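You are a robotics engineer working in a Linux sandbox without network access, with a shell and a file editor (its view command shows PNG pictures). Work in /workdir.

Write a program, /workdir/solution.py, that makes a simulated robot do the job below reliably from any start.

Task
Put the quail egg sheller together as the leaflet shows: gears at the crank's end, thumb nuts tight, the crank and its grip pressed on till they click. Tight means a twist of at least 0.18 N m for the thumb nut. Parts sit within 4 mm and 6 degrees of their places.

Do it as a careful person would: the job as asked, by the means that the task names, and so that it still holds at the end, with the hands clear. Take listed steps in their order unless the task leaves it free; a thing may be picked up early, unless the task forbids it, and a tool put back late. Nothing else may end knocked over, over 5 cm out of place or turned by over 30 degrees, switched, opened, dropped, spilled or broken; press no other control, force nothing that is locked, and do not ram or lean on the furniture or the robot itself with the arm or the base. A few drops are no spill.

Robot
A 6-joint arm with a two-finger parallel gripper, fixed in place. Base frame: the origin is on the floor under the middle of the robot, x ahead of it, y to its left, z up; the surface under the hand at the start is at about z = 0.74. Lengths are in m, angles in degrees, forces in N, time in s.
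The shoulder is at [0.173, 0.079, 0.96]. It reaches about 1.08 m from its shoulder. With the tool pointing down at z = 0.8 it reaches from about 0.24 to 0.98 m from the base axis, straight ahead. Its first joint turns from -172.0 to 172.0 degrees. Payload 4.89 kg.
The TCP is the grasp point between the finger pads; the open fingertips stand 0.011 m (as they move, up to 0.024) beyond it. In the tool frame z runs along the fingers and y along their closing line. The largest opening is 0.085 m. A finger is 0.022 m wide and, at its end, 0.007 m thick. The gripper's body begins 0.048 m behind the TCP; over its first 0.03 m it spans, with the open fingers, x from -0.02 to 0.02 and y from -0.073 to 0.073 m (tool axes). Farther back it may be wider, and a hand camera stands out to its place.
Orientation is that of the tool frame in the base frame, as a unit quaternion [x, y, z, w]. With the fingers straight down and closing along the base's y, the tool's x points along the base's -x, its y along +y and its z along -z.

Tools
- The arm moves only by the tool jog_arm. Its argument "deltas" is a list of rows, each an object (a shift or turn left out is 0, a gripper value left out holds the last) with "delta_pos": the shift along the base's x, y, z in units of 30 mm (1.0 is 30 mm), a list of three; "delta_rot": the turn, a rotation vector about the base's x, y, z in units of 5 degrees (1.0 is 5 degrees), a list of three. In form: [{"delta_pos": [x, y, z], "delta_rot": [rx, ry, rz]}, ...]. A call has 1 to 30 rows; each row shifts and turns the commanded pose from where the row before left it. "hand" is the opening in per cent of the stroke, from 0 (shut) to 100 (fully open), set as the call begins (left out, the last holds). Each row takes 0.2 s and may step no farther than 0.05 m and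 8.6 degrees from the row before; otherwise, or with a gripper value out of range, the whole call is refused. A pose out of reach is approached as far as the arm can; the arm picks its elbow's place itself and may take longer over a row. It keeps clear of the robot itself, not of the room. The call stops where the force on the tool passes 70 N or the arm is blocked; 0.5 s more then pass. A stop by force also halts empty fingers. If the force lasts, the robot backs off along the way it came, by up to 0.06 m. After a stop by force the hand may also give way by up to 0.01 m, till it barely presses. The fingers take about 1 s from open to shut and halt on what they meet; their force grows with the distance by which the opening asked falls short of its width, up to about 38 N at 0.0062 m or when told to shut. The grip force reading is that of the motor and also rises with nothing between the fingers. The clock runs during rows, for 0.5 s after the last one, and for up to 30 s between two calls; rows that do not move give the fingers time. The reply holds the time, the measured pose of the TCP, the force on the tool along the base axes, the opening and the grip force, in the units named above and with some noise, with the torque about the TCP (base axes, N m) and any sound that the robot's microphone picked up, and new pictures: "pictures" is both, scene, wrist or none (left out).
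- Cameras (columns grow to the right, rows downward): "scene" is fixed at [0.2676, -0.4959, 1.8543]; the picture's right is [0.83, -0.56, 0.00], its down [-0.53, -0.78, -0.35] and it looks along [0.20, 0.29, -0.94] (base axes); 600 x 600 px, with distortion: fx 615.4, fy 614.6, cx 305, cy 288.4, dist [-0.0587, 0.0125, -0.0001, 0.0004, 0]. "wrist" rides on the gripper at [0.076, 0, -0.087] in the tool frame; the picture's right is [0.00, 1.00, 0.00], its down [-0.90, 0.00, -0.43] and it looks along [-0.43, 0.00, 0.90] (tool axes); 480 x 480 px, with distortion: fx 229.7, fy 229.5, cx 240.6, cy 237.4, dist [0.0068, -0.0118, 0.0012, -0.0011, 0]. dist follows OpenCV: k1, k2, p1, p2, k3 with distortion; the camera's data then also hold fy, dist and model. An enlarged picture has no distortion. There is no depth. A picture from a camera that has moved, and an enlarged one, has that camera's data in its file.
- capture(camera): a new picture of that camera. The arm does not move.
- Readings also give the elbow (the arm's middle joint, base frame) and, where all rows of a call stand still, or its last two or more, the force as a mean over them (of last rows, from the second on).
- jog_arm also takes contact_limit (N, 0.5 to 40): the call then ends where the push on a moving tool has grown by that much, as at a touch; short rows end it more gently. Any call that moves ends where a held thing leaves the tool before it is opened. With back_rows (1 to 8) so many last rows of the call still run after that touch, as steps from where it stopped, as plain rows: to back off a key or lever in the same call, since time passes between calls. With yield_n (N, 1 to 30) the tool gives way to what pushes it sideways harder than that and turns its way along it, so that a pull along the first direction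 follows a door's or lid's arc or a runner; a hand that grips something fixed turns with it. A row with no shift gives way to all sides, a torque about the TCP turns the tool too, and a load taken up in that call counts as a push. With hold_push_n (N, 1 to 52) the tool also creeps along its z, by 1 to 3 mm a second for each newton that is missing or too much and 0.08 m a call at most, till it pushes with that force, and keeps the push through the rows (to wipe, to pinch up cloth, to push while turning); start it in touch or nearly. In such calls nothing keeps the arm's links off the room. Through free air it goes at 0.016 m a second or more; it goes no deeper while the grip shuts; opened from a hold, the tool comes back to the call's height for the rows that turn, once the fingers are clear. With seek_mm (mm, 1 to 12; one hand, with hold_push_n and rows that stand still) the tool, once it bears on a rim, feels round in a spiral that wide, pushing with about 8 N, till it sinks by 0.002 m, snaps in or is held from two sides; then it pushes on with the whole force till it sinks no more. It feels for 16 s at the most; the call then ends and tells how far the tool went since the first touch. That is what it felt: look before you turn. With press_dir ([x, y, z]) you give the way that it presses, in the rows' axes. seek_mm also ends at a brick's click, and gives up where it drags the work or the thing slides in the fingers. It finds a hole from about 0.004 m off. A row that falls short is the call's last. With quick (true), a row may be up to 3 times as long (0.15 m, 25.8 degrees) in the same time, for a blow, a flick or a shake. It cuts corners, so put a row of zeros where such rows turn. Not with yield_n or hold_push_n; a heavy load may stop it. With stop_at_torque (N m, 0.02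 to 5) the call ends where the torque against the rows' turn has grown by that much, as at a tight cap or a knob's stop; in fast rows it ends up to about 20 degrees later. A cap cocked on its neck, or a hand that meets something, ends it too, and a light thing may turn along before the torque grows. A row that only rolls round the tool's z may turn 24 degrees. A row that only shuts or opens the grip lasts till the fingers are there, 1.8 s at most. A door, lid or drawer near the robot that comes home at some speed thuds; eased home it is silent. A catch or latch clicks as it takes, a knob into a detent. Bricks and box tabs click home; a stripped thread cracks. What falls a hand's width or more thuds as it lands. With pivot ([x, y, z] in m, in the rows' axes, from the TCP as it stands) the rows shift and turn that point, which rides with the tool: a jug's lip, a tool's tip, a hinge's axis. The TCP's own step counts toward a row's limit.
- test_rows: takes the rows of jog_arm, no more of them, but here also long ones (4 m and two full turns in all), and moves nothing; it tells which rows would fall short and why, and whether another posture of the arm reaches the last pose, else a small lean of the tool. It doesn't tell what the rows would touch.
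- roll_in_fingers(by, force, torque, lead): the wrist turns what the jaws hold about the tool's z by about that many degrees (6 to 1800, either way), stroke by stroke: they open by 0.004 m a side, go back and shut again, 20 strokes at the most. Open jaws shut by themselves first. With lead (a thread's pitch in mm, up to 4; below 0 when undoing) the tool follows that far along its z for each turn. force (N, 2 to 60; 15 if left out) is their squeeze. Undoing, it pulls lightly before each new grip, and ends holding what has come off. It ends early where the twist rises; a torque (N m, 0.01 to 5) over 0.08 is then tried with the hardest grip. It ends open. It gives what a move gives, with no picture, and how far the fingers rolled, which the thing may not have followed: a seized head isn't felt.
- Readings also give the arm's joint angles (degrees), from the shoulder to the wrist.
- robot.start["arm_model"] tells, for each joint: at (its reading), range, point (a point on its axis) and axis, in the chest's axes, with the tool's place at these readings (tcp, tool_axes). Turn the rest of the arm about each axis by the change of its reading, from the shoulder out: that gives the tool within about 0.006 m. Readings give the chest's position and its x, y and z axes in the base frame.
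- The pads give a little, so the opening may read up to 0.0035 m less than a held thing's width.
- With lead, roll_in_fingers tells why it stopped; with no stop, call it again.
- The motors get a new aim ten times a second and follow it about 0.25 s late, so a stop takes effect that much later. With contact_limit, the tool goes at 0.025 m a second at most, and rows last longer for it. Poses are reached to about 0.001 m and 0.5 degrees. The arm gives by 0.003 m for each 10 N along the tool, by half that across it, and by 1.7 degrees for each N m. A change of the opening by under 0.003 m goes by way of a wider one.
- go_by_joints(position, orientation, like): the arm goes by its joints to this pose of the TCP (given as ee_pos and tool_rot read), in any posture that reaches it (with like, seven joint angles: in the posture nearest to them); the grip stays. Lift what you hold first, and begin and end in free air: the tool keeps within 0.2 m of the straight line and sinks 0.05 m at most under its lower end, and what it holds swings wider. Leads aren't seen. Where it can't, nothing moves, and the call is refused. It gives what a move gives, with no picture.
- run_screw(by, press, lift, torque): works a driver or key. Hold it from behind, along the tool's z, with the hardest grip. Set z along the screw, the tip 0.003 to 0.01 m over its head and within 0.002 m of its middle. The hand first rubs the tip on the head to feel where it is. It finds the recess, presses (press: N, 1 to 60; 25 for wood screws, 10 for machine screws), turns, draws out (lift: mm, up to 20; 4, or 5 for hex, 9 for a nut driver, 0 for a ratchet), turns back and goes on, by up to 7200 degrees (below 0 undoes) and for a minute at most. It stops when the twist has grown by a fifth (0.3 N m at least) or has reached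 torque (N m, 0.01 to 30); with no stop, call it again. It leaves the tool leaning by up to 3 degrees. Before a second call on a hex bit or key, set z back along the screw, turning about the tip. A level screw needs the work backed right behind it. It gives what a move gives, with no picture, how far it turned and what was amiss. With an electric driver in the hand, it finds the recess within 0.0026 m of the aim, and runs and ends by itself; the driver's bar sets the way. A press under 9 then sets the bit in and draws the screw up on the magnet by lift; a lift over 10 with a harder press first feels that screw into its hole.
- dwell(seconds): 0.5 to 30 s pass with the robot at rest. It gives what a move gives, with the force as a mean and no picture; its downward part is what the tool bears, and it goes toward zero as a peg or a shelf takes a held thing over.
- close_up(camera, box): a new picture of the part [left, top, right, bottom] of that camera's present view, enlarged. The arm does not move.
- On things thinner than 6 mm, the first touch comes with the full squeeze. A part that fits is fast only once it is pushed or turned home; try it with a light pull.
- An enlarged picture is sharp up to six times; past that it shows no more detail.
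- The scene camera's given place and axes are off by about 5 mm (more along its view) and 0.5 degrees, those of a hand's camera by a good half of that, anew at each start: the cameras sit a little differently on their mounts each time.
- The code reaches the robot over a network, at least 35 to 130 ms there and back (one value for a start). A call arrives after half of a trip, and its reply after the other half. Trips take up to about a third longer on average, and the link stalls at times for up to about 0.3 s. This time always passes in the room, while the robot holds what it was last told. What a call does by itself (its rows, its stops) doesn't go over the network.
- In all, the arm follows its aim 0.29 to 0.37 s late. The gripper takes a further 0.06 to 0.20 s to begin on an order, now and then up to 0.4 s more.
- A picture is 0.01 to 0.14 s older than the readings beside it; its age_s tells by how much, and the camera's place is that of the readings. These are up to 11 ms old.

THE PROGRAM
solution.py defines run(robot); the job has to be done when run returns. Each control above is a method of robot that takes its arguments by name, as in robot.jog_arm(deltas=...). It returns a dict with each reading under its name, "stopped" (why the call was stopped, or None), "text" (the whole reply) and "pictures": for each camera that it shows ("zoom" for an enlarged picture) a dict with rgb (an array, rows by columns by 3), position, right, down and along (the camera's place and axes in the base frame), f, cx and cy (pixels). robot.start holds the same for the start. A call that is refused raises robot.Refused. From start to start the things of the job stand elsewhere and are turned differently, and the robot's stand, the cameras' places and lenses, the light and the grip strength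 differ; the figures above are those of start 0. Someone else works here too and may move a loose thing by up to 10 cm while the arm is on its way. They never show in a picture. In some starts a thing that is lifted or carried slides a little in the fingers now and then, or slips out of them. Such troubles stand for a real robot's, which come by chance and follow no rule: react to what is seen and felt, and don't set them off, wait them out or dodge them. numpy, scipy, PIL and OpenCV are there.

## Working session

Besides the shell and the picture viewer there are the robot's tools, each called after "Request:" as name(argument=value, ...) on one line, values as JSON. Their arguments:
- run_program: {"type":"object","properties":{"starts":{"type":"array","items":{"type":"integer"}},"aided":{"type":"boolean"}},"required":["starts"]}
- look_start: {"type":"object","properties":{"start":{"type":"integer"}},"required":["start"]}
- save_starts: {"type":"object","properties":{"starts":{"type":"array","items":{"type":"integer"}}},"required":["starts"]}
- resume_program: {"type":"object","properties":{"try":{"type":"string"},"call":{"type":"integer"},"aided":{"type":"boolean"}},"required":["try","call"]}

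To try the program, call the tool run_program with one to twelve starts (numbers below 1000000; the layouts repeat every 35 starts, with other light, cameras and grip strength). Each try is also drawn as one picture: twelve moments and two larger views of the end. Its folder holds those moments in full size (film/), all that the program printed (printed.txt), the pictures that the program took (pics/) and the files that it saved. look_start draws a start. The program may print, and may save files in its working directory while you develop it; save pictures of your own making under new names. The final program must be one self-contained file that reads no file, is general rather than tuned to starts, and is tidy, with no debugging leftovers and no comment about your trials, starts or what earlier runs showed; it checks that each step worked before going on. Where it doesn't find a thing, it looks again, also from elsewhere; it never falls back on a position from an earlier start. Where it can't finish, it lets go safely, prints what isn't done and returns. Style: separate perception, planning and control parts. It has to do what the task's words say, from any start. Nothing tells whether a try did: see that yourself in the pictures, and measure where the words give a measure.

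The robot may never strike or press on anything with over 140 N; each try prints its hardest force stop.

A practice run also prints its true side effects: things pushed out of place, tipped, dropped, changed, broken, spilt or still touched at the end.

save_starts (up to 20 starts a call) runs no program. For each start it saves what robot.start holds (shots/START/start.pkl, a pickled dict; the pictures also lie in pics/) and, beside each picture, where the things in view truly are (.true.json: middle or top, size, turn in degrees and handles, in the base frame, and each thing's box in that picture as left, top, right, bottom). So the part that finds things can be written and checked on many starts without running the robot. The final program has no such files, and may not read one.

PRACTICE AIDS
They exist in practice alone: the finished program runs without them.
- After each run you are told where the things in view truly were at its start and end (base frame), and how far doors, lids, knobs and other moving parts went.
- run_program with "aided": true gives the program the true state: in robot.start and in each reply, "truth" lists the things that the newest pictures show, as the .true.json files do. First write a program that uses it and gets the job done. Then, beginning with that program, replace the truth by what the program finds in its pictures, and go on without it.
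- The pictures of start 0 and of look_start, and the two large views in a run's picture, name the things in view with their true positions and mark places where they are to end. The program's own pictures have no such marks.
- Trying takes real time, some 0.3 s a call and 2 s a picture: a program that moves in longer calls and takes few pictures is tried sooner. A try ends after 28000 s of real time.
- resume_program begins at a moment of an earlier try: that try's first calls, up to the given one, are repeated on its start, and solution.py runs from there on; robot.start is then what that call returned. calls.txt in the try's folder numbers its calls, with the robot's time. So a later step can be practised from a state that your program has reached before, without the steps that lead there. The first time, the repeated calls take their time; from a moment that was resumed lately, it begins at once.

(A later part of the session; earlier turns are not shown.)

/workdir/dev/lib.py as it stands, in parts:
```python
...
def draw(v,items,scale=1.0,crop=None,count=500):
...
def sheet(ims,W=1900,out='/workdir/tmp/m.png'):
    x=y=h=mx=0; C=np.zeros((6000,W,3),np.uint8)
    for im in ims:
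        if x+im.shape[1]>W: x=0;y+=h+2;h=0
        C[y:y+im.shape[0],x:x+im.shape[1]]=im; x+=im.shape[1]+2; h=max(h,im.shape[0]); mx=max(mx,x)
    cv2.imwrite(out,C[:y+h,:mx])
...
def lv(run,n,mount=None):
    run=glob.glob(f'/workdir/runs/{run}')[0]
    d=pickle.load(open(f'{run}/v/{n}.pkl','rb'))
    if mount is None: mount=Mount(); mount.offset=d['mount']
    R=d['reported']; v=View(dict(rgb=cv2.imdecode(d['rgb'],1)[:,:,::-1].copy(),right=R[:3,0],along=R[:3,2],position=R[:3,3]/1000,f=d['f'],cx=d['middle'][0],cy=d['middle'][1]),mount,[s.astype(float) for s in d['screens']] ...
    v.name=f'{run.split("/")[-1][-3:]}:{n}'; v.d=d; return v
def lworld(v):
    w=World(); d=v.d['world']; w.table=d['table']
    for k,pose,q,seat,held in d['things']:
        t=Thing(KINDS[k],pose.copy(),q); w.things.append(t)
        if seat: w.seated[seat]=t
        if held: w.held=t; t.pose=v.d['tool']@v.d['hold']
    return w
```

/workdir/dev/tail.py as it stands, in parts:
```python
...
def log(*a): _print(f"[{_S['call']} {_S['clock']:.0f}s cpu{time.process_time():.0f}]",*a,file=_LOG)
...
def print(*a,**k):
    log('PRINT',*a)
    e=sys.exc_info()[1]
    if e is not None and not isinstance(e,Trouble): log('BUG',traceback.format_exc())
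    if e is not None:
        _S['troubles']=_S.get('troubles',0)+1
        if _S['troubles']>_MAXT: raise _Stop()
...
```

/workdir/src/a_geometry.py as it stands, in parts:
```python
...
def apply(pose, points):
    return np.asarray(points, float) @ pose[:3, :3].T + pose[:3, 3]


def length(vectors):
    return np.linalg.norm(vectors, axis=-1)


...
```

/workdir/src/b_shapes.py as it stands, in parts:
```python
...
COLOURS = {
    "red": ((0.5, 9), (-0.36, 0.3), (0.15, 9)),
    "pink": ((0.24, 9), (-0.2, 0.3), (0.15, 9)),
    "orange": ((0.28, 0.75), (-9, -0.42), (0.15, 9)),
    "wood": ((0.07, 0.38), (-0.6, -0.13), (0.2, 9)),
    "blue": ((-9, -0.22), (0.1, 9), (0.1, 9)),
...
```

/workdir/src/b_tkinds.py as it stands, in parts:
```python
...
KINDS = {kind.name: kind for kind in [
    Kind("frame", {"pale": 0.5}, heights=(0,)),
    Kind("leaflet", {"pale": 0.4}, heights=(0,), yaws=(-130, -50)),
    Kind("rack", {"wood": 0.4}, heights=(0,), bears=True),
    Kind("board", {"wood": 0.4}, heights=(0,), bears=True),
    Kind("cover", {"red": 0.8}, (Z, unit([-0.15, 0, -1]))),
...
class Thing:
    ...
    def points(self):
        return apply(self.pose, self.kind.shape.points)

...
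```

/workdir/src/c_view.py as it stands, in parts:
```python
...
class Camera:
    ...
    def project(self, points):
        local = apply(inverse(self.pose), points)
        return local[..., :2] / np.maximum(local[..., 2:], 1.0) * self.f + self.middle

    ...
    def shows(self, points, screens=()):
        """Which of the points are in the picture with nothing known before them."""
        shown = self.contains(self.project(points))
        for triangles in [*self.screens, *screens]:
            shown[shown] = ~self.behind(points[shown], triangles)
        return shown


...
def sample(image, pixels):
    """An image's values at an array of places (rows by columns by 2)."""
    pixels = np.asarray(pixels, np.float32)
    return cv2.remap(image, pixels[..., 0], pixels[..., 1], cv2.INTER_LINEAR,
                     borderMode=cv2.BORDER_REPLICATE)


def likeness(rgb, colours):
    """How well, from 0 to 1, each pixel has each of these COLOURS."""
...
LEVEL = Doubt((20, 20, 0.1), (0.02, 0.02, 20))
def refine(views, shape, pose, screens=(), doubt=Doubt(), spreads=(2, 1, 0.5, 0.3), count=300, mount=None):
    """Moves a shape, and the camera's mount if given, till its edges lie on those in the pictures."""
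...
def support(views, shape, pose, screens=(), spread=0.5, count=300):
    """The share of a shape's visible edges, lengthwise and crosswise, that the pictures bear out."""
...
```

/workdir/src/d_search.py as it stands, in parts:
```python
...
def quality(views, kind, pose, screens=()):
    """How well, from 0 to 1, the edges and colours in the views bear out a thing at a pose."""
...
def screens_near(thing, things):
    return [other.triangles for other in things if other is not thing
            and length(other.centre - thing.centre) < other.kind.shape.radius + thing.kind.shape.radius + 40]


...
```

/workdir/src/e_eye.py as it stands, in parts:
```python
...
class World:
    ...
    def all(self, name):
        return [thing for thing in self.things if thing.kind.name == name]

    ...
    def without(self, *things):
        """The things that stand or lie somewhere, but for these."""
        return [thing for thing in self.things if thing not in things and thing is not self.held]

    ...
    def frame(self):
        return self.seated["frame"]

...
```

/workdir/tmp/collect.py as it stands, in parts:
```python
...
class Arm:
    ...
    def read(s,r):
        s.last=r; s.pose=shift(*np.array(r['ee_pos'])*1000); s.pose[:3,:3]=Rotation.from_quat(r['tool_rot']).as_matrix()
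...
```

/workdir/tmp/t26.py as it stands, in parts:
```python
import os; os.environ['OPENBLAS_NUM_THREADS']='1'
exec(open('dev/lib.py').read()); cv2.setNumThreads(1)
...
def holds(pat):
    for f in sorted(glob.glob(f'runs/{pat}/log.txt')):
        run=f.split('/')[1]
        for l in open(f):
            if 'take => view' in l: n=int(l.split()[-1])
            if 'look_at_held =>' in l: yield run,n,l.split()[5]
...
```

Request:
run_program(starts=[200,201,202,203,204,205,206,207,208,209,210,234])

```text
start 200: the program ran to its end; ended at 1227 s after 487 calls; force stops 0; side effects: none; picture: runs/023_start200/film.png
truly, at the start (base frame, m): sheller frame middle [0.608, -0.184, 0.797], turned 15.0 degrees; rubber roller middle [0.516, 0.092, 0.771], turned -94.0 degrees; rubber roller middle [0.566, 0.089, 0.771], turned -94.0 degrees; feed spiral middle [0.62, 0.086, 0.771], turned -94.0 degrees; shell pan middle [0.683, 0.081, 0.759], turned -94.0 degrees; side pane middle [0.736, 0.077, 0.79], turned -94.0 degrees; side pane middle [0.768, 0.075, 0.79], turned -94.0 degrees; red sheller cover middle [0.682, -0.469, 0.762], turned 92.0 degrees; white hopper middle [0.516, -0.329, 0.761], turned 92.0 degrees; hopper stopper middle [0.658, -0.703, 0.753], turned 64.0 degrees; blue egg catcher middle [0.543, -0.663, 0.766], turned -148.0 degrees; worm shaft middle [0.65, -0.623, 0.81], turned -90.0 degrees; thumb nut middle [0.576, -0.387, 0.75], turned -42.0 degrees; thumb nut middle [0.565, -0.475, 0.758], turned -179.0 degrees; crank middle [0.568, -0.541, 0.762], turned -90.0 degrees; red crank grip middle [0.489, -0.51, 0.753], turned -57.0 degrees
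truly, at the end (base frame, m): sheller frame middle [0.608, -0.184, 0.797], turned 15.0 degrees; side pane middle [0.64, -0.22, 0.794], turned -165.0 degrees; red sheller cover middle [0.638, -0.176, 0.847], turned 15.0 degrees; white hopper middle [0.651, -0.179, 0.854], turned 111.0 degrees; hopper stopper middle [0.651, -0.179, 0.881], turned 97.0 degrees; blue egg catcher middle [0.501, -0.214, 0.773], turned -81.0 degrees; worm shaft middle [0.74, -0.181, 0.814], turned -68.0 degrees; thumb nut middle [0.706, -0.116, 0.848], turned 172.0 degrees; thumb nut middle [0.552, -0.241, 0.848], turned 158.0 degrees; crank middle [0.756, -0.177, 0.875], turned 15.0 degrees; red crank grip middle [0.775, -0.172, 0.885], turned -13.0 degrees; sheller leaflet middle [0.954, -0.213, 0.873], turned -91.0 degrees; crank board middle [0.65, -0.525, 0.756], turned -90.0 degrees; roller board middle [0.638, 0.084, 0.758], turned -94.0 degrees

start 201: the program ran to its end; ended at 1243 s after 503 calls; force stops 0; side effects: none; picture: runs/023_start201/film.png
truly, at the start (base frame, m): sheller frame middle [0.477, -0.037, 0.797], turned -26.0 degrees; rubber roller middle [0.371, 0.224, 0.771], turned -84.0 degrees; rubber roller middle [0.421, 0.229, 0.771], turned -84.0 degrees; feed spiral middle [0.475, 0.235, 0.771], turned -84.0 degrees; shell pan middle [0.537, 0.241, 0.759], turned -84.0 degrees; side pane middle [0.59, 0.246, 0.79], turned -84.0 degrees; side pane middle [0.622, 0.25, 0.79], turned -84.0 degrees; red sheller cover middle [0.585, -0.375, 0.762], turned -90.0 degrees; white hopper middle [0.486, -0.335, 0.771], turned -112.0 degrees; hopper stopper middle [0.475, -0.208, 0.753], turned 163.0 degrees; blue egg catcher middle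 [0.574, -0.529, 0.759], turned 180.0 degrees; worm shaft middle [0.5, -0.473, 0.81], turned -90.0 degrees; thumb nut middle [0.419, -0.286, 0.758], turned 146.0 degrees; thumb nut middle [0.388, -0.34, 0.758], turned -90.0 degrees; crank middle [0.418, -0.391, 0.762], turned -90.0 degrees; red crank grip middle [0.379, -0.385, 0.763], turned -60.0 degrees
truly, at the end (base frame, m): sheller frame middle [0.477, -0.037, 0.797], turned -26.0 degrees; side pane middle [0.478, -0.086, 0.794], turned 154.0 degrees; red sheller cover middle [0.506, -0.051, 0.847], turned -26.0 degrees; white hopper middle [0.514, -0.062, 0.854], turned -86.0 degrees; hopper stopper middle [0.513, -0.062, 0.881], turned 173.0 degrees; blue egg catcher middle [0.376, 0.011, 0.773], turned -147.0 degrees; worm shaft middle [0.578, -0.122, 0.814], turned -69.0 degrees; thumb nut middle [0.398, -0.043, 0.848], turned 139.0 degrees; thumb nut middle [0.596, -0.05, 0.848], turned -79.0 degrees; crank middle [0.594, -0.13, 0.875], turned -26.0 degrees; red crank grip middle [0.612, -0.138, 0.885], turned -21.0 degrees; sheller leaflet middle [0.801, -0.118, 0.873], turned -83.0 degrees; roller board middle [0.493, 0.236, 0.758], turned -84.0 degrees; crank board middle [0.5, -0.375, 0.756], turned -90.0 degrees

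start 202: the program ran to its end; ended at 1365 s after 543 calls; force stops 0; side effects: none; picture: runs/023_start202/film.png
truly, at the start (base frame, m): sheller frame middle [0.628, -0.161, 0.797], turned 176.0 degrees; rubber roller middle [0.533, 0.071, 0.771], turned -90.0 degrees; rubber roller middle [0.486, 0.155, 0.751], turned 92.0 degrees; feed spiral middle [0.637, 0.071, 0.771], turned -90.0 degrees; shell pan middle [0.7, 0.07, 0.759], turned -90.0 degrees; side pane middle [0.753, 0.07, 0.79], turned -90.0 degrees; side pane middle [0.785, 0.07, 0.79], turned -90.0 degrees; red sheller cover middle [0.735, -0.525, 0.762], turned -90.0 degrees; white hopper middle [0.498, -0.327, 0.761], turned -105.0 degrees; hopper stopper middle [0.66, -0.703, 0.753], turned -156.0 degrees; blue egg catcher middle [0.552, -0.715, 0.759], turned 35.0 degrees; worm shaft middle [0.65, -0.623, 0.81], turned -90.0 degrees; thumb nut middle [0.598, -0.449, 0.758], turned -56.0 degrees; thumb nut middle [0.506, -0.494, 0.758], turned 101.0 degrees; crank middle [0.582, -0.514, 0.762], turned 158.0 degrees; red crank grip middle [0.467, -0.565, 0.753], turned -41.0 degrees
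truly, at the end (base frame, m): sheller frame middle [0.628, -0.161, 0.797], turned 176.0 degrees; rubber roller middle [0.601, -0.17, 0.788], turned 176.0 degrees; feed spiral middle [0.6, -0.185, 0.814], turned 176.0 degrees; side pane middle [0.603, -0.202, 0.794], turned 176.0 degrees; side pane middle [0.609, -0.116, 0.794], turned 176.0 degrees; red sheller cover middle [0.596, -0.157, 0.847], turned 176.0 degrees; white hopper middle [0.584, -0.151, 0.854], turned -91.0 degrees; hopper stopper middle [0.585, -0.151, 0.881], turned -119.0 degrees; blue egg catcher middle [0.739, -0.169, 0.773], turned 83.0 degrees; worm shaft middle [0.502, -0.118, 0.814], turned -67.0 degrees; thumb nut middle [0.513, -0.192, 0.848], turned -79.0 degrees; thumb nut middle [0.699, -0.126, 0.848], turned 111.0 degrees; crank middle [0.485, -0.117, 0.875], turned 177.0 degrees; red crank grip middle [0.466, -0.115, 0.885], turned 34.0 degrees; roller board middle [0.654, 0.07, 0.758], turned -90.0 degrees

start 203: the program ran to its end; ended at 2401 s after 1716 calls; force stops 0; side effects: none; picture: runs/023_start203/film.png
truly, at the start (base frame, m): sheller frame middle [0.633, -0.112, 0.797], turned -89.0 degrees; rubber roller middle [0.427, 0.193, 0.751], turned 95.0 degrees; rubber roller middle [0.533, 0.171, 0.771], turned -90.0 degrees; feed spiral middle [0.814, 0.216, 0.753], turned -105.0 degrees; shell pan middle [0.65, 0.17, 0.759], turned -90.0 degrees; side pane middle [0.703, 0.17, 0.79], turned -90.0 degrees; side pane middle [0.735, 0.17, 0.79], turned -90.0 degrees; red sheller cover middle [0.685, -0.425, 0.762], turned -90.0 degrees; white hopper middle [0.462, -0.15, 0.761], turned 101.0 degrees; hopper stopper middle [0.508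, -0.597, 0.753], turned 36.0 degrees; blue egg catcher middle [0.457, -0.34, 0.769], turned -77.0 degrees; worm shaft middle [0.6, -0.523, 0.81], turned -90.0 degrees; thumb nut middle [0.515, -0.269, 0.748], turned 169.0 degrees; thumb nut middle [0.523, -0.315, 0.758], turned -99.0 degrees; crank middle [0.518, -0.441, 0.762], turned -90.0 degrees; red crank grip middle [0.437, -0.435, 0.753], turned -115.0 degrees
truly, at the end (base frame, m): sheller frame middle [0.633, -0.112, 0.797], turned -89.0 degrees; rubber roller middle [0.645, -0.137, 0.788], turned -89.0 degrees; rubber roller middle [0.621, -0.137, 0.788], turned -89.0 degrees; feed spiral middle [0.66, -0.136, 0.814], turned -89.0 degrees; shell pan middle [0.634, -0.133, 0.763], turned 91.0 degrees; side pane middle [0.703, 0.17, 0.79], turned -90.0 degrees; side pane middle [0.735, 0.17, 0.79], turned -90.0 degrees; red sheller cover middle [0.685, -0.425, 0.762], turned -90.0 degrees; white hopper middle [0.462, -0.15, 0.761], turned 101.0 degrees; hopper stopper middle [0.508, -0.597, 0.753], turned 36.0 degrees; blue egg catcher middle [0.631, 0.0, 0.773], turned -124.0 degrees; worm shaft middle [0.6, -0.523, 0.81], turned -90.0 degrees; thumb nut middle [0.515, -0.269, 0.748], turned 169.0 degrees; thumb nut middle [0.523, -0.315, 0.758], turned -99.0 degrees; crank middle [0.518, -0.441, 0.762], turned -90.0 degrees; red crank grip middle [0.437, -0.435, 0.753], turned -115.0 degrees

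start 204: the program ran to its end; ended at 1270 s after 536 calls; force stops 0; side effects: none; picture: runs/023_start204/film.png
truly, at the start (base frame, m): sheller frame middle [0.53, -0.171, 0.797], turned 16.0 degrees; rubber roller middle [0.433, 0.171, 0.771], turned -90.0 degrees; rubber roller middle [0.366, 0.168, 0.751], turned 89.0 degrees; feed spiral middle [0.537, 0.171, 0.771], turned -90.0 degrees; shell pan middle [0.6, 0.17, 0.759], turned -90.0 degrees; side pane middle [0.653, 0.17, 0.79], turned -90.0 degrees; side pane middle [0.685, 0.17, 0.79], turned -90.0 degrees; red sheller cover middle [0.635, -0.425, 0.762], turned -90.0 degrees; white hopper middle [0.521, -0.601, 0.761], turned 141.0 degrees; hopper stopper middle [0.531, -0.432, 0.763], turned 50.0 degrees; blue egg catcher middle [0.433, -0.584, 0.759], turned -96.0 degrees; worm shaft middle [0.55, -0.523, 0.81], turned -90.0 degrees; thumb nut middle [0.495, -0.354, 0.758], turned 158.0 degrees; thumb nut middle [0.404, -0.38, 0.758], turned -107.0 degrees; crank middle [0.468, -0.441, 0.762], turned -90.0 degrees; red crank grip middle [0.36, -0.542, 0.753], turned -78.0 degrees
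truly, at the end (base frame, m): sheller frame middle [0.53, -0.171, 0.797], turned 16.0 degrees; rubber roller middle [0.552, -0.153, 0.788], turned 16.0 degrees; rubber roller middle [0.557, -0.176, 0.788], turned 16.0 degrees; side pane middle [0.539, -0.124, 0.794], turned -164.0 degrees; red sheller cover middle [0.56, -0.163, 0.847], turned 16.0 degrees; white hopper middle [0.574, -0.165, 0.854], turned 169.0 degrees; hopper stopper middle [0.574, -0.165, 0.881], turned 74.0 degrees; blue egg catcher middle [0.423, -0.203, 0.773], turned -26.0 degrees; worm shaft middle [0.662, -0.166, 0.814], turned -69.0 degrees; thumb nut middle [0.627, -0.102, 0.848], turned 144.0 degrees; thumb nut middle [0.475, -0.229, 0.848], turned -125.0 degrees; crank middle [0.678, -0.162, 0.875], turned 16.0 degrees; red crank grip middle [0.697, -0.156, 0.885], turned -37.0 degrees; crank board middle [0.55, -0.425, 0.756], turned -90.0 degrees; sheller leaflet middle [0.84, -0.072, 0.873], turned -93.0 degrees

start 205: the program ran to its end; ended at 1288 s after 533 calls; force stops 0; side effects: none; picture: runs/023_start205/film.png
truly, at the start (base frame, m): sheller frame middle [0.693, -0.228, 0.797], turned -90.0 degrees; rubber roller middle [0.533, 0.071, 0.771], turned -90.0 degrees; rubber roller middle [0.478, -0.038, 0.751], turned -93.0 degrees; feed spiral middle [0.637, 0.071, 0.771], turned -90.0 degrees; shell pan middle [0.7, 0.07, 0.759], turned -90.0 degrees; side pane middle [0.753, 0.07, 0.79], turned -90.0 degrees; side pane middle [0.785, 0.07, 0.79], turned -90.0 degrees; red sheller cover middle [0.735, -0.525, 0.762], turned -90.0 degrees; white hopper middle [0.479, -0.193, 0.761], turned -173.0 degrees; hopper stopper middle [0.626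, -0.692, 0.753], turned 144.0 degrees; blue egg catcher middle [0.493, -0.7, 0.759], turned 76.0 degrees; worm shaft middle [0.65, -0.623, 0.81], turned -90.0 degrees; thumb nut middle [0.578, -0.375, 0.748], turned 103.0 degrees; thumb nut middle [0.519, -0.408, 0.758], turned 105.0 degrees; crank middle [0.567, -0.492, 0.762], turned -82.0 degrees; red crank grip middle [0.522, -0.547, 0.763], turned -90.0 degrees
truly, at the end (base frame, m): sheller frame middle [0.693, -0.228, 0.797], turned -89.0 degrees; side pane middle [0.65, -0.251, 0.794], turned 91.0 degrees; red sheller cover middle [0.692, -0.26, 0.847], turned -89.0 degrees; white hopper middle [0.686, -0.272, 0.854], turned 151.0 degrees; hopper stopper middle [0.685, -0.272, 0.881], turned -176.0 degrees; blue egg catcher middle [0.693, -0.116, 0.773], turned 35.0 degrees; worm shaft middle [0.662, -0.357, 0.814], turned -69.0 degrees; thumb nut middle [0.652, -0.16, 0.848], turned 169.0 degrees; thumb nut middle [0.734, -0.34, 0.848], turned 87.0 degrees; crank middle [0.662, -0.374, 0.875], turned -90.0 degrees; red crank grip middle [0.661, -0.394, 0.885], turned -107.0 degrees; crank board middle [0.65, -0.525, 0.756], turned -90.0 degrees; sheller leaflet middle [0.94, -0.261, 0.873], turned -89.0 degrees

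start 206: the program ran to its end; ended at 1789 s after 766 calls; force stops 0; side effects: none; picture: runs/023_start206/film.png
truly, at the start (base frame, m): sheller frame middle [0.498, -0.114, 0.797], turned -179.0 degrees; rubber roller middle [0.396, 0.175, 0.761], turned -110.0 degrees; rubber roller middle [0.473, 0.215, 0.771], turned -94.0 degrees; feed spiral middle [0.527, 0.212, 0.771], turned -94.0 degrees; shell pan middle [0.59, 0.206, 0.759], turned -94.0 degrees; side pane middle [0.643, 0.203, 0.79], turned -94.0 degrees; side pane middle [0.675, 0.2, 0.79], turned -94.0 degrees; red sheller cover middle [0.635, -0.425, 0.762], turned -90.0 degrees; white hopper middle [0.464, -0.234, 0.761], turned -10.0 degrees; hopper stopper middle [0.617, -0.586, 0.753], turned 64.0 degrees; blue egg catcher middle [0.403, -0.58, 0.759], turned 14.0 degrees; worm shaft middle [0.55, -0.523, 0.81], turned -90.0 degrees; thumb nut middle [0.43, -0.313, 0.758], turned -12.0 degrees; thumb nut middle [0.415, -0.376, 0.758], turned -16.0 degrees; crank middle [0.442, -0.475, 0.762], turned 135.0 degrees; red crank grip middle [0.38, -0.446, 0.753], turned -17.0 degrees
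truly, at the end (base frame, m): sheller frame middle [0.497, -0.114, 0.797], turned -179.0 degrees; side pane middle [0.475, -0.071, 0.794], turned -179.0 degrees; red sheller cover middle [0.465, -0.115, 0.847], turned -179.0 degrees; white hopper middle [0.453, -0.109, 0.854], turned 114.0 degrees; hopper stopper middle [0.453, -0.109, 0.881], turned 97.0 degrees; blue egg catcher middle [0.609, -0.111, 0.773], turned 63.0 degrees; worm shaft middle [0.368, -0.085, 0.814], turned -47.0 degrees; thumb nut middle [0.565, -0.072, 0.848], turned -23.0 degrees; thumb nut middle [0.386, -0.156, 0.848], turned -39.0 degrees; crank middle [0.351, -0.085, 0.875], turned 179.0 degrees; red crank grip middle [0.331, -0.085, 0.884], turned -33.0 degrees; roller board middle [0.545, 0.209, 0.758], turned -94.0 degrees

start 207: the program ran to its end; ended at 1303 s after 527 calls; force stops 0; side effects: none; picture: runs/023_start207/film.png
truly, at the start (base frame, m): sheller frame middle [0.547, -0.1, 0.797], turned 168.0 degrees; rubber roller middle [0.411, 0.173, 0.771], turned -85.0 degrees; rubber roller middle [0.461, 0.177, 0.771], turned -85.0 degrees; feed spiral middle [0.515, 0.182, 0.771], turned -85.0 degrees; shell pan middle [0.578, 0.186, 0.759], turned -85.0 degrees; side pane middle [0.631, 0.191, 0.79], turned -85.0 degrees; side pane middle [0.662, 0.194, 0.79], turned -85.0 degrees; red sheller cover middle [0.635, -0.425, 0.762], turned -90.0 degrees; white hopper middle [0.378, -0.569, 0.761], turned -28.0 degrees; hopper stopper middle [0.532, -0.43, 0.763], turned 100.0 degrees; blue egg catcher middle [0.479, -0.529, 0.769], turned -156.0 degrees; worm shaft middle [0.55, -0.523, 0.81], turned -90.0 degrees; thumb nut middle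 [0.44, -0.25, 0.748], turned -74.0 degrees; thumb nut middle [0.365, -0.332, 0.748], turned -144.0 degrees; crank middle [0.468, -0.441, 0.762], turned -90.0 degrees; red crank grip middle [0.419, -0.4, 0.763], turned 55.0 degrees
truly, at the end (base frame, m): sheller frame middle [0.547, -0.1, 0.797], turned 168.0 degrees; rubber roller middle [0.524, -0.083, 0.788], turned 168.0 degrees; rubber roller middle [0.519, -0.106, 0.788], turned 168.0 degrees; red sheller cover middle [0.516, -0.094, 0.847], turned 168.0 degrees; white hopper middle [0.505, -0.087, 0.854], turned 15.0 degrees; hopper stopper middle [0.506, -0.087, 0.881], turned 126.0 degrees; blue egg catcher middle [0.656, -0.123, 0.773], turned -117.0 degrees; worm shaft middle [0.428, -0.043, 0.814], turned -44.0 degrees; thumb nut middle [0.428, -0.116, 0.848], turned -83.0 degrees; thumb nut middle [0.622, -0.075, 0.848], turned 16.0 degrees; crank middle [0.411, -0.04, 0.875], turned 166.0 degrees; red crank grip middle [0.392, -0.035, 0.885], turned 92.0 degrees; roller board middle [0.533, 0.183, 0.758], turned -85.0 degrees

start 208: the program ran to its end; ended at 1421 s after 624 calls; force stops 0; side effects: none; picture: runs/023_start208/film.png
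truly, at the start (base frame, m): sheller frame middle [0.618, -0.163, 0.797], turned -91.0 degrees; rubber roller middle [0.4, 0.188, 0.761], turned 88.0 degrees; rubber roller middle [0.479, 0.168, 0.771], turned -92.0 degrees; feed spiral middle [0.533, 0.166, 0.771], turned -92.0 degrees; shell pan middle [0.596, 0.162, 0.759], turned -92.0 degrees; side pane middle [0.649, 0.16, 0.79], turned -92.0 degrees; side pane middle [0.681, 0.159, 0.79], turned -92.0 degrees; red sheller cover middle [0.635, -0.475, 0.762], turned -90.0 degrees; white hopper middle [0.456, -0.179, 0.761], turned 63.0 degrees; hopper stopper middle [0.455, -0.308, 0.753], turned -177.0 degrees; blue egg catcher middle [0.493, -0.663, 0.759], turned -131.0 degrees; worm shaft middle [0.55, -0.573, 0.81], turned -90.0 degrees; thumb nut middle [0.367, -0.365, 0.748], turned 106.0 degrees; thumb nut middle [0.39, -0.418, 0.75], turned 130.0 degrees; crank middle [0.448, -0.463, 0.762], turned -113.0 degrees; red crank grip middle [0.379, -0.594, 0.753], turned -126.0 degrees
truly, at the end (base frame, m): sheller frame middle [0.617, -0.163, 0.797], turned -91.0 degrees; red sheller cover middle [0.617, -0.195, 0.847], turned -91.0 degrees; white hopper middle [0.61, -0.207, 0.854], turned 20.0 degrees; hopper stopper middle [0.61, -0.206, 0.881], turned -164.0 degrees; blue egg catcher middle [0.618, -0.053, 0.773], turned -167.0 degrees; worm shaft middle [0.584, -0.291, 0.814], turned -78.0 degrees; thumb nut middle [0.656, -0.277, 0.848], turned 85.0 degrees; thumb nut middle [0.579, -0.094, 0.848], turned 111.0 degrees; crank middle [0.583, -0.309, 0.875], turned -91.0 degrees; red crank grip middle [0.583, -0.328, 0.885], turned 164.0 degrees; sheller leaflet middle [0.842, -0.188,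 0.873], turned -93.0 degrees; crank board middle [0.55, -0.475, 0.756], turned -90.0 degrees

start 209: the program ran to its end; ended at 1565 s after 644 calls; force stops 0; side effects: none; picture: runs/023_start209/film.png
truly, at the start (base frame, m): sheller frame middle [0.65, -0.213, 0.797], turned 89.0 degrees; rubber roller middle [0.471, 0.081, 0.771], turned -90.0 degrees; rubber roller middle [0.521, 0.081, 0.771], turned -90.0 degrees; feed spiral middle [0.575, 0.08, 0.771], turned -90.0 degrees; shell pan middle [0.797, 0.102, 0.749], turned -88.0 degrees; side pane middle [0.691, 0.079, 0.79], turned -90.0 degrees; side pane middle [0.723, 0.079, 0.79], turned -90.0 degrees; red sheller cover middle [0.685, -0.525, 0.762], turned -90.0 degrees; white hopper middle [0.567, -0.413, 0.771], turned 120.0 degrees; hopper stopper middle [0.528, -0.321, 0.753], turned -64.0 degrees; blue egg catcher middle [0.573, -0.541, 0.769], turned -13.0 degrees; worm shaft middle [0.6, -0.623, 0.81], turned -90.0 degrees; thumb nut middle [0.434, -0.449, 0.748], turned 8.0 degrees; thumb nut middle [0.488, -0.49, 0.758], turned -90.0 degrees; crank middle [0.495, -0.546, 0.762], turned -137.0 degrees; red crank grip middle [0.43, -0.645, 0.753], turned -101.0 degrees
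truly, at the end (base frame, m): sheller frame middle [0.649, -0.213, 0.797], turned 89.0 degrees; side pane middle [0.607, -0.19, 0.794], turned 89.0 degrees; red sheller cover middle [0.65, -0.182, 0.847], turned 89.0 degrees; white hopper middle [0.656, -0.169, 0.854], turned 97.0 degrees; hopper stopper middle [0.656, -0.168, 0.881], turned -49.0 degrees; blue egg catcher middle [0.648, -0.324, 0.773], turned -52.0 degrees; worm shaft middle [0.683, -0.085, 0.814], turned -54.0 degrees; thumb nut middle [0.688, -0.282, 0.848], turned -9.0 degrees; thumb nut middle [0.611, -0.1, 0.848], turned -83.0 degrees; crank middle [0.683, -0.068, 0.875], turned 88.0 degrees; red crank grip middle [0.684, -0.049, 0.885], turned -175.0 degrees; sheller leaflet middle [0.907, -0.293, 0.873], turned -80.0 degrees; crank board middle [0.6, -0.525, 0.756], turned -90.0 degrees

start 210: the program ran to its end; ended at 1476 s after 631 calls; force stops 0; side effects: none; picture: runs/023_start210/film.png
truly, at the start (base frame, m): sheller frame middle [0.553, -0.17, 0.797], turned -137.0 degrees; rubber roller middle [0.42, 0.149, 0.771], turned -90.0 degrees; rubber roller middle [0.47, 0.15, 0.771], turned -90.0 degrees; feed spiral middle [0.524, 0.15, 0.771], turned -90.0 degrees; shell pan middle [0.775, 0.145, 0.749], turned 99.0 degrees; side pane middle [0.64, 0.149, 0.79], turned -90.0 degrees; side pane middle [0.672, 0.149, 0.79], turned -90.0 degrees; red sheller cover middle [0.635, -0.475, 0.762], turned -90.0 degrees; white hopper middle [0.506, -0.381, 0.771], turned 110.0 degrees; hopper stopper middle [0.534, -0.486, 0.763], turned 77.0 degrees; blue egg catcher middle [0.542, -0.649, 0.759], turned 16.0 degrees; worm shaft middle [0.55, -0.573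, 0.81], turned -90.0 degrees; thumb nut middle [0.39, -0.404, 0.75], turned -25.0 degrees; thumb nut middle [0.438, -0.44, 0.758], turned -90.0 degrees; crank middle [0.468, -0.491, 0.762], turned -90.0 degrees; red crank grip middle [0.39, -0.466, 0.753], turned 94.0 degrees
truly, at the end (base frame, m): sheller frame middle [0.553, -0.169, 0.797], turned -137.0 degrees; rubber roller middle [0.542, -0.196, 0.788], turned -137.0 degrees; side pane middle [0.507, -0.153, 0.794], turned -137.0 degrees; red sheller cover middle [0.53, -0.191, 0.847], turned -137.0 degrees; white hopper middle [0.517, -0.196, 0.854], turned 150.0 degrees; hopper stopper middle [0.518, -0.196, 0.881], turned 100.0 degrees; blue egg catcher middle [0.634, -0.093, 0.773], turned 109.0 degrees; worm shaft middle [0.438, -0.234, 0.814], turned -69.0 degrees; thumb nut middle [0.498, -0.276, 0.848], turned -64.0 degrees; thumb nut middle [0.575, -0.093, 0.848], turned -81.0 degrees; crank middle [0.425, -0.246, 0.875], turned -137.0 degrees; red crank grip middle [0.411, -0.259, 0.885], turned 177.0 degrees; crank board middle [0.55, -0.475, 0.756], turned -90.0 degrees

start 234: the program ran to its end; ended at 1267 s after 539 calls; force stops 0; side effects: none; picture: runs/023_start234/film.png
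truly, at the start (base frame, m): sheller frame middle [0.513, -0.038, 0.797], turned -177.0 degrees; rubber roller middle [0.433, 0.221, 0.771], turned -90.0 degrees; rubber roller middle [0.483, 0.221, 0.771], turned -90.0 degrees; feed spiral middle [0.537, 0.221, 0.771], turned -90.0 degrees; shell pan middle [0.6, 0.22, 0.759], turned -90.0 degrees; side pane middle [0.653, 0.22, 0.79], turned -90.0 degrees; side pane middle [0.685, 0.22, 0.79], turned -90.0 degrees; red sheller cover middle [0.635, -0.375, 0.762], turned -90.0 degrees; white hopper middle [0.547, -0.188, 0.761], turned -13.0 degrees; hopper stopper middle [0.458, -0.162, 0.753], turned 165.0 degrees; blue egg catcher middle [0.474, -0.557, 0.759], turned 148.0 degrees; worm shaft middle [0.55, -0.473, 0.81], turned -90.0 degrees; thumb nut middle [0.388, -0.242, 0.748], turned -83.0 degrees; thumb nut middle [0.481, -0.322, 0.758], turned -37.0 degrees; crank middle [0.468, -0.391, 0.762], turned -90.0 degrees; red crank grip middle [0.387, -0.433, 0.753], turned 15.0 degrees
truly, at the end (base frame, m): sheller frame middle [0.512, -0.038, 0.797], turned -177.0 degrees; rubber roller middle [0.488, -0.052, 0.788], turned -177.0 degrees; red sheller cover middle [0.481, -0.039, 0.847], turned -177.0 degrees; white hopper middle [0.468, -0.034, 0.854], turned 12.0 degrees; hopper stopper middle [0.468, -0.034, 0.881], turned -160.0 degrees; blue egg catcher middle [0.623, -0.033, 0.773], turned -156.0 degrees; worm shaft middle [0.383, -0.012, 0.814], turned -46.0 degrees; thumb nut middle [0.402, -0.084, 0.848], turned -91.0 degrees; thumb nut middle [0.579, 0.005, 0.848], turned -12.0 degrees; crank middle [0.366, -0.013, 0.875], turned -176.0 degrees; red crank grip middle [0.347, -0.014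, 0.885], turned 72.0 degrees; roller board middle [0.553, 0.22, 0.758], turned -90.0 degrees
```

```bash
cd /workdir; cat tmp/pr.sh tmp/ev.sh; tmp/pr.sh 023 | cut -c1-200
```

```text
#!/bin/bash
for d in /workdir/runs/$1_*; do echo "${d##*start}: $(grep 'PRINT\|END\|BUG' $d/log.txt | sed -e 's/^\[[0-9]* \([0-9]*\)s cpu[0-9]*\] /\1 /; s/PRINT //' | cut -c1-${2:-70} | awk '{k=$0; sub(/^[0-9]+ /,"",k); if(k==p){printf "+"} else {printf " | %s",$0}; p=k}')"; done
#!/bin/bash
# ev.sh run from to [width]: events only, with view numbers
awk -v a="$2" -v b="$3" '$0~a{f=1} f{print} f&&$0~b&&!($0~a){exit}' /workdir/runs/$1/log.txt | grep -v "\]   \. \|line_up\|lower to\|track_sheller => moved 0" | sed -e 's/^\[[0-9]* \([0-9]*\)s cpu[0-9]*\]/\1s/; s/  */ /g; s/\[ /[/g; s/ \]/]/g; s/ => / /' | awk '/take view/{v=$NF; next} {print "v"v, $0}' | cut -c1-${4:-150}
200:  | 1227 The sheller is put together. | 1227 END cpu 147 wall 2204 MB 322
201:  | 1243 The sheller is put together. | 1243 END cpu 134 wall 2205 MB 327
202:  | 1249 grip: it has slipped out of the fingers | 1364 The sheller is put together. | 1364 END cpu 166 wall 2261 MB 308
203:  | 552 first pane: the pane is not to be found+++++++++ | 2401 dev stop | 2401 END cpu 526 wall 3443 MB 314
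204:  | 1158 grip: the grip has been moved | 1270 The sheller is put together. | 1270 END cpu 150 wall 2165 MB 326
205:  | 1288 The sheller is put together. | 1288 END cpu 144 wall 2249 MB 325
206:  | 148 pan: it has slipped out of the fingers | 824 second nut: the nut has been moved | 1246 crank: it has slipped out of the fingers++ | 1789 The sheller is put together. | 1789 END cpu 293 wal
207:  | 80 catcher: the catcher has been moved | 1303 The sheller is put together. | 1303 END cpu 143 wall 2135 MB 324
208:  | 402 first pane: it has slipped out of the fingers | 1254 stopper: the stopper has been moved | 1421 The sheller is put together. | 1421 END cpu 162 wall 2344 MB 327
209:  | 79 catcher: the catcher has been moved | 556 first pane: it does not go in | 1565 The sheller is put together. | 1565 END cpu 193 wall 2473 MB 327
210:  | 147 pan: it cannot be fitted as it lies in the fingers | 436 first pane: it has slipped out of the fingers | 1476 The sheller is put together. | 1476 END cpu 158 wall 2504 MB 326
234:  | 1266 The sheller is put together. | 1266 END cpu 139 wall 2112 MB 329
```

```bash
cd /workdir && tmp/ev.sh 023_start203 "take_stock|calibrate" "zzzz" 700 | grep -v "to_seat\|look_at_held\|lower\|sits" | head -50; cat tmp/pics.py
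```

```text
v 36s calibrate True frame q0.61 c[633.3 -111.5 800.1] yaw -89.3 up[0. 0. 57.3] table 740.1 mount [-0.4 0.7 3.1] r[-0. -0.1 -0.3]
v 36s take_stock frame 0.61 [633 -112 800]; leaflet 0.69 [889 -164 872]; rack 0.55 [605 171 759]; board 0.70 [598 -425 756]; cover 0.81 [685 -424 763]; pane 0.69 [704 170 790]; pane 0.61 [736 170 789]; roller 0.69 [533 171 770]; roller 0.66 [427 193 751]; spiral 0.55 [815 216 755]; pan 0.48 [651 171 752]; catcher 0.66 [457 -340 769]; stopper 0.78 [508 -596 754]; hopper 0.81 [462 -149 761]; shaft 0.68 [600 -523 810]; crank 0.51 [518 -441 763]; nut 0.81 [516 -269 750]; nut 0.77 [524 -315 759]; grip 0.85 [438 -435 755]
v 36s do ======== catcher
v17 72s study True catcher q0.83 c[457.2 -339.8 769.4] yaw -116.8 up[0. 0. 57.3]
v24 118s do ======== pan
v27 124s study True pan q0.63 c[649.6 170.2 758.8] yaw -90.2 up[0. -0. 57.3]
v34 176s do ======== first roller
v37 184s study True roller q0.70 c[427.1 193.6 750.9] yaw 94.7 up[0. 0.2 57.3]
v44 237s do ======== second roller
v47 244s study True roller q0.63 c[533.5 171.5 771.4] yaw -90.1 up[-0.1 -8.5 56.7]
v54 316s do ======== spiral
v57 327s study True spiral q0.59 c[815. 216. 753.8] yaw -105.1 up[2.2 52.5 22.9]
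v64 378s do ======== first pane
v67 385s examine 20 pane q0.38 c[735.2 170.3 789.9] yaw 89.9 up[0. 0. 57.3]
v70 392s examine 130 pane q0.38 c[735.4 170.2 790.] yaw 90.0 up[0. -0. 57.3]
v73 401s examine 20 pane q0.40 c[735.2 170.3 789.7] yaw -90.1 up[-0. -0. 57.3]
v73 401s study False pane q0.38 c[735.4 170.2 790.] yaw 90.0 up[0. -0. 57.3]
v86 429s take_stock frame 0.65 [633 -111 800]; leaflet 0.69 [889 -164 872]; rack 0.55 [605 171 759]; board 0.70 [598 -425 756]; cover 0.81 [685 -424 763]; pane 0.69 [704 170 790]; roller 0.70 [622 -137 788]; roller 0.71 [645 -137 788]; spiral 0.51 [660 -136 814]; pan 0.67 [634 -133 762]; catcher 0.82 [632 1 773]; stopper 0.78 [508 -596 754]; hopper 0.81 [462 -149 761]; shaft 0.68 [600 -523 810]; crank 0.51 [518 -441 763]; nut 0.81 [516 -269 750]; nut 0.77 [524 -315 759]; grip 0.85 [438 -435 755]; pane 0.43 [733 129 745]
v89 440s examine 20 pane q0.23 c[738.4 133.1 745.8] yaw 89.6 up[-0.8 57.2 3.]
v92 446s examine 130 pane q0.25 c[717.8 129.3 800.1] yaw 89.9 up[0.1 57.1 -5.1]
v92 446s study False pane q0.43 c[733.2 128.6 745.3] yaw 89.6 up[0.5 57.3 0.6]
v105 474s take_stock frame 0.64 [633 -111 800]; leaflet 0.69 [889 -164 872]; rack 0.55 [605 171 759]; board 0.70 [598 -425 756]; cover 0.81 [685 -424 763]; roller 0.70 [622 -137 788]; roller 0.71 [645 -137 788]; spiral 0.51 [660 -136 814]; pan 0.67 [634 -133 762]; catcher 0.82 [632 1 773]; stopper 0.78 [508 -596 754]; hopper 0.81 [462 -149 761]; shaft 0.68 [600 -523 810]; crank 0.51 [518 -441 763]; nut 0.81 [516 -269 750]; nut 0.77 [524 -315 759]; grip 0.85 [438 -435 755]; pane 0.42 [505 -713 841]; pane 0.37 [537 -714 838]
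v108 487s examine 20 pane q0.11 c[531.2 -725.1 817.] yaw -5.7 up[-10.6 53.8 -16.7]
v111 494s examine 130 pane q0.27 c[484.7 -763.4 758.9] yaw -0.1 up[6.4 56.9 -2.9]
v114 503s examine 20 pane q0.19 c[484. -764.8 745.3] yaw 0.2 up[1.7 56.9 -6.8]
v114 503s study False pane q0.27 c[484.7 -763.4 758.9] yaw -0.1 up[6.4 56.9 -2.9]
v127 528s take_stock frame 0.62 [633 -111 800]; leaflet 0.69 [889 -164 872]; rack 0.55 [605 171 759]; board 0.70 [598 -425 756]; cover 0.81 [685 -424 763]; roller 0.70 [622 -137 788]; roller 0.71 [645 -137 788]; spiral 0.51 [660 -136 814]; pan 0.67 [634 -133 762]; catcher 0.82 [632 1 773]; stopper 0.78 [508 -596 754]; hopper 0.81 [462 -149 761]; shaft 0.68 [600 -523 810]; crank 0.51 [518 -441 763]; nut 0.81 [516 -269 750]; nut 0.77 [524 -315 759]; grip 0.85 [438 -435 755]; pane 0.74 [704 170 790]; pane 0.34 [739 211 840]
v130 543s examine 20 pane q0.23 c[735.5 214. 837.3] yaw 31.9 up[57.3 1.4 0.9]
v133 552s examine 130 pane q0.20 c[736.7 207. 748.3] yaw 90.2 up[0.3 57.3 -0.6]
v133 552s study False pane q0.34 c[738.7 211.4 839.9] yaw -125.1 up[57. 4.1 4.5]
v133 552s PRINT first pane: the pane is not to be found
v142 576s examine 20 pane q0.38 c[703.2 170.3 790.2] yaw -90.0 up[-0. 0. 57.3]
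v145 586s examine 130 pane q0.63 c[703.4 170.5 790.1] yaw 90.1 up[0. -0. 57.3]
v148 595s examine 20 pane q0.37 c[703.2 170.3 790.1] yaw -90.0 up[-0. 0. 57.3]
v148 595s study False pane q0.63 c[703.4 170.5 790.1] yaw 90.1 up[0. -0. 57.3]
v161 623s take_stock frame 0.62 [633 -111 800]; leaflet 0.69 [889 -164 872]; rack 0.55 [605 171 759]; board 0.70 [598 -425 756]; cover 0.81 [685 -424 763]; roller 0.70 [622 -136 788]; roller 0.71 [645 -137 788]; spiral 0.51 [660 -136 814]; pan 0.67 [634 -133 762]; catcher 0.82 [632 1 773]; stopper 0.78 [508 -596 754]; hopper 0.81 [462 -149 761]; shaft 0.68 [600 -523 810]; crank 0.51 [518 -441 763]; nut 0.81 [516 -269 750]; nut 0.77 [524 -315 759]; grip 0.85 [438 -435 755]; pane 0.33 [735 185 742]; pane 0.28 [460 -760 756]
v164 637s examine 20 pane q0.07 c[727.1 171. 751.5] yaw -90.0 up[0. 57.3 0.]
v167 646s examine 130 pane q0.24 c[711.8 168.3 809.7] yaw -90.2 up[0.5 57.2 -3.3]
v167 646s study False pane q0.33 c[734.8 184.5 742.1] yaw 90.1 up[0.5 57.3 1.6]
v180 680s take_stock frame 0.64 [633 -111 800]; leaflet 0.69 [889 -164 872]; rack 0.55 [605 171 759]; board 0.70 [598 -425 756]; cover 0.81 [685 -424 763]; roller 0.70 [621 -137 788]; roller 0.71 [645 -137 788]; spiral 0.51 [660 -136 814]; pan 0.67 [634 -133 762]; catcher 0.82 [632 1 773]; stopper 0.78 [508 -596 754]; hopper 0.81 [462 -149 761]; shaft 0.68 [600 -523 810]; crank 0.51 [518 -441 763]; nut 0.81 [516 -269 750]; nut 0.77 [524 -315 759]; grip 0.85 [438 -435 755]; pane 0.37 [506 -714 840]; pane 0.35 [532 -748 841]
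v183 694s examine 20 pane q0.18 c[525.7 -752.8 849.7] yaw -0.6 up[-1. 55.7 -13.5]
v186 702s examine 130 pane q0.26 c[515.7 -805.4 777.9] yaw -179.8 up[-7.4 56.8 0.2]
v189 713s examine 20 pane q0.18 c[516.6 -802.4 753.] yaw 0.3 up[-2.3 57.3 -0.1]
v189 713s study False pane q0.26 c[515.7 -805.4 777.9] yaw -179.8 up[-7.4 56.8 0.2]
v202 740s take_stock frame 0.63 [633 -111 800]; leaflet 0.69 [889 -164 872]; rack 0.55 [605 171 759]; board 0.70 [598 -425 756]; cover 0.81 [685 -424 763]; roller 0.70 [622 -137 788]; roller 0.71 [645 -137 788]; spiral 0.51 [660 -136 814]; pan 0.67 [634 -133 762]; catcher 0.82 [632 1 773]; stopper 0.78 [508 -596 754]; hopper 0.81 [462 -149 761]; shaft 0.68 [600 -523 810]; crank 0.51 [518 -441 763]; nut 0.81 [516 -269 750]; nut 0.77 [524 -315 759]; grip 0.85 [438 -435 755]; pane 0.34 [718 184 796]; pane 0.34 [710 130 794]
v205 751s examine 20 pane q0.14 c[724.7 174.3 782.1] yaw 90.3 up[0.3 55.5 14.2]
v208 759s examine 130 pane q0.26 c[710.5 211.1 809.4] yaw -90.1 up[0.2 57.1 4.5]
v211 768s examine 20 pane q0.21 c[721.5 207.6 755.6] yaw -89.7 up[5.7 57. -1.4]
v211 768s study False pane q0.26 c[710.5 211.1 809.4] yaw -90.1 up[0.2 57.1 4.5]
v211 768s PRINT first pane: the pane is not to be found
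import sys,glob,cv2,numpy as np
run=sys.argv[1]; a,b=map(int,sys.argv[2:4]); s=int(sys.argv[4]) if len(sys.argv)>4 else 160
F=sorted(glob.glob(f'/workdir/runs/{run}/pics/*_zoom.png'),key=lambda f:int(f.split('/')[-1].split('_')[0]))[a:b or None]
ims=[]
for f in F:
    im=cv2.resize(cv2.imread(f),(s,s),interpolation=cv2.INTER_AREA); cv2.putText(im,f.split('/')[-1].split('_')[0],(2,12),0,.4,(0,255,255),1); ims.append(im)
n=1280//s; ims+=[np.zeros_like(ims[0])]*(-len(ims)%n)
cv2.imwrite('/workdir/tmp/m.png',np.vstack([np.hstack(ims[i:i+n]) for i in range(0,len(ims),n)]))
```

```bash
cd /workdir && cat > tmp/t27.py <<'E'
exec(open('dev/lib.py').read())
run='023_start203'; ims=[]
v0=lv(run,65); w=lworld(v0); P=w.all('pane'); k=KINDS['pane']
for ns,th in (((65,66,67),P[1]),((140,141,142),P[0])):
    V=[lv(run,n) for n in ns]; sc=screens_near(th,w.without(th))
    pose=refine(V,k.shape,th.pose,sc,LEVEL)
    print(ns,'support',support(V,k.shape,pose,sc),'q',quality(V,k,pose,sc))
    for v in V:
        pts=apply(pose,k.shape.points[:150]); c=sample(v.rgb,v.project(pts)[None])[0,v.shows(pts,sc)]
        r,g,b=(c.astype(float)+6).T
        print(v.name,support([v],k.shape,pose,sc),len(c),likeness(c,['teal'])['teal'].mean(),np.median(c,0),np.percentile(np.log(r/g),[10,50,90]),np.percentile(np.log(b/g),[10,50,90]))
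        ims.append(draw(v,[(k.shape,pose)],crop=400))
sheet(ims,1230); print(COLOURS)
E
python tmp/t27.py
```

```text
(65, 66, 67) support 0.6895111979529696 q 0.3185497845091781
203:65 0.6908985117844205 146 0.108516924 [135. 127. 114.] [-0.04  0.05  0.22] [-0.26 -0.11 -0.07]
203:66 0.7289048921725735 146 0.010668313 [182. 181. 160.] [-0.01  0.01  0.04] [-0.13 -0.12 -0.11]
203:67 0.6537950184985948 146 0.08909229 [88. 89. 83.] [-0.03 -0.01  0.01] [-0.1  -0.07 -0.06]
(140, 141, 142) support 0.690709419792098 q 0.32231951590012653
203:140 0.7388412419021642 147 0.03766842 [107. 101.  88.] [0.02 0.06 0.11] [-0.16 -0.14 -0.1 ]
203:141 0.5453051813693885 147 0.006130706 [176. 173. 152.] [0.01 0.01 0.08] [-0.16 -0.12 -0.11]
203:142 0.7972079376558329 147 0.17046507 [96. 99. 88.] [-0.04 -0.02 -0.01] [-0.13 -0.11 -0.07]
{'red': ((0.5, 9), (-0.36, 0.3), (0.15, 9)), 'pink': ((0.24, 9), (-0.2, 0.3), (0.15, 9)), 'orange': ((0.28, 0.75), (-9, -0.42), (0.15, 9)), 'wood': ((0.07, 0.38), (-0.6, -0.13), (0.2, 9)), 'blue': ((-9, -0.22), (0.1, 9), (0.1, 9)), 'teal': ((-0.36, -0.05), (-0.15, 0.12), (0.15, 9)), 'dark': ((-0.17, 0.17), (-0.2, 0.22), (-9, 0.42)), 'pale': ((-0.1, 0.17), (-0.24, 0.16), (0.3, 9)), 'grey': ((-0.17, 0.2), (-0.25, 0.24), (-9, 9)), 'ground': ((-0.14, 0.36), (-0.56, 0.2), (-9, 9))}
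```

View /workdir/tmp/m.png

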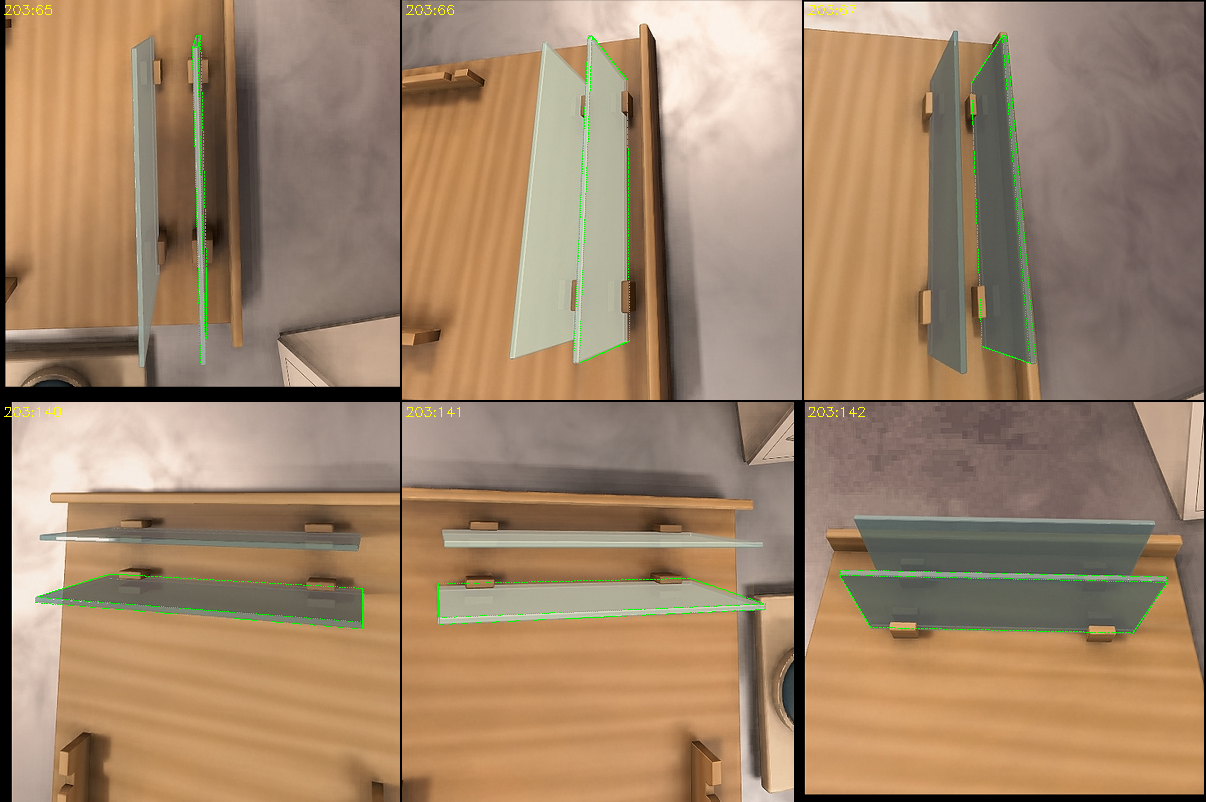

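```bash
cd /workdir && cat > tmp/t28.py <<'E'
import os; os.environ['OPENBLAS_NUM_THREADS']='1'
exec(open('dev/lib.py').read()); cv2.setNumThreads(1)
import re
def cols(V,th,w):
    pts=th.points[:300]; sc=screens_near(th,w.without(th))
    return np.concatenate([sample(v.rgb,v.project(pts)[None])[0,v.shows(pts,sc)] for v in V])
OUT={}
for f in sorted(glob.glob('runs/0[12]*/log.txt')):
    run=f.split('/')[1]
    if not os.path.exists(f'runs/{run}/v/20.pkl') or run[:3]<'014': continue
    R=[]; n=0; ncal=None
    try:
      for l in open(f):
        if 'take => view' in l: n=int(l.split()[-1])
        if 'calibrate => True' in l and ncal is None:
            ncal=n; nxt=lv(run,n+1); w=lworld(nxt)
            V=[lv(run,i,nxt.mount) for i in range(9,n+1)]; O=[lv(run,i,nxt.mount) for i in range(2,9)]
            R.append(('cal','frame',cols(V,w.frame,w),w.frame.quality))
            for t in w.things: R.append(('over',t.kind.name,cols(O,t,w),t.quality))
        m=re.search(r'study => (True|False) (\w+) q(\S+) c\[(.*?)\]',l)
        if m and (m[1]=='True' or (m[2]=='pane' and n<150)) and os.path.exists(f'runs/{run}/v/{n+1}.pkl'):
            V=[lv(run,i) for i in (n-2,n-1,n)]; w=lworld(lv(run,n+1 if m[1]=='True' else n)); c=np.array(m[4].split(),float)
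            if w.held: continue
            t=min(w.all(m[2]),key=lambda t:length(t.centre-c),default=None)
            if t and length(t.centre-c)<2: R.append(('near' if m[1]=='True' else 'false',m[2],cols(V,t,w),float(m[3])))
        m=re.search(r'sits => True (.*?) q(\S+)',l)
        if m and os.path.exists(f'runs/{run}/v/{n+1}.pkl'):
            V=[lv(run,i) for i in (n-2,n-1,n)]; w=lworld(lv(run,n+1)); t=w.seated.get(m[1])
            if t: R.append(('sits',t.kind.name,cols(V,t,w),float(m[2])))
    except Exception as e: print(run,repr(e))
    OUT[run]=R
pickle.dump(OUT,open('tmp/cols.pkl','wb')); print(len(OUT))
E
time timeout 570 python tmp/t28.py
```

```text
96
real	1m58.997s
user	1m53.547s
sys	0m1.594s
```

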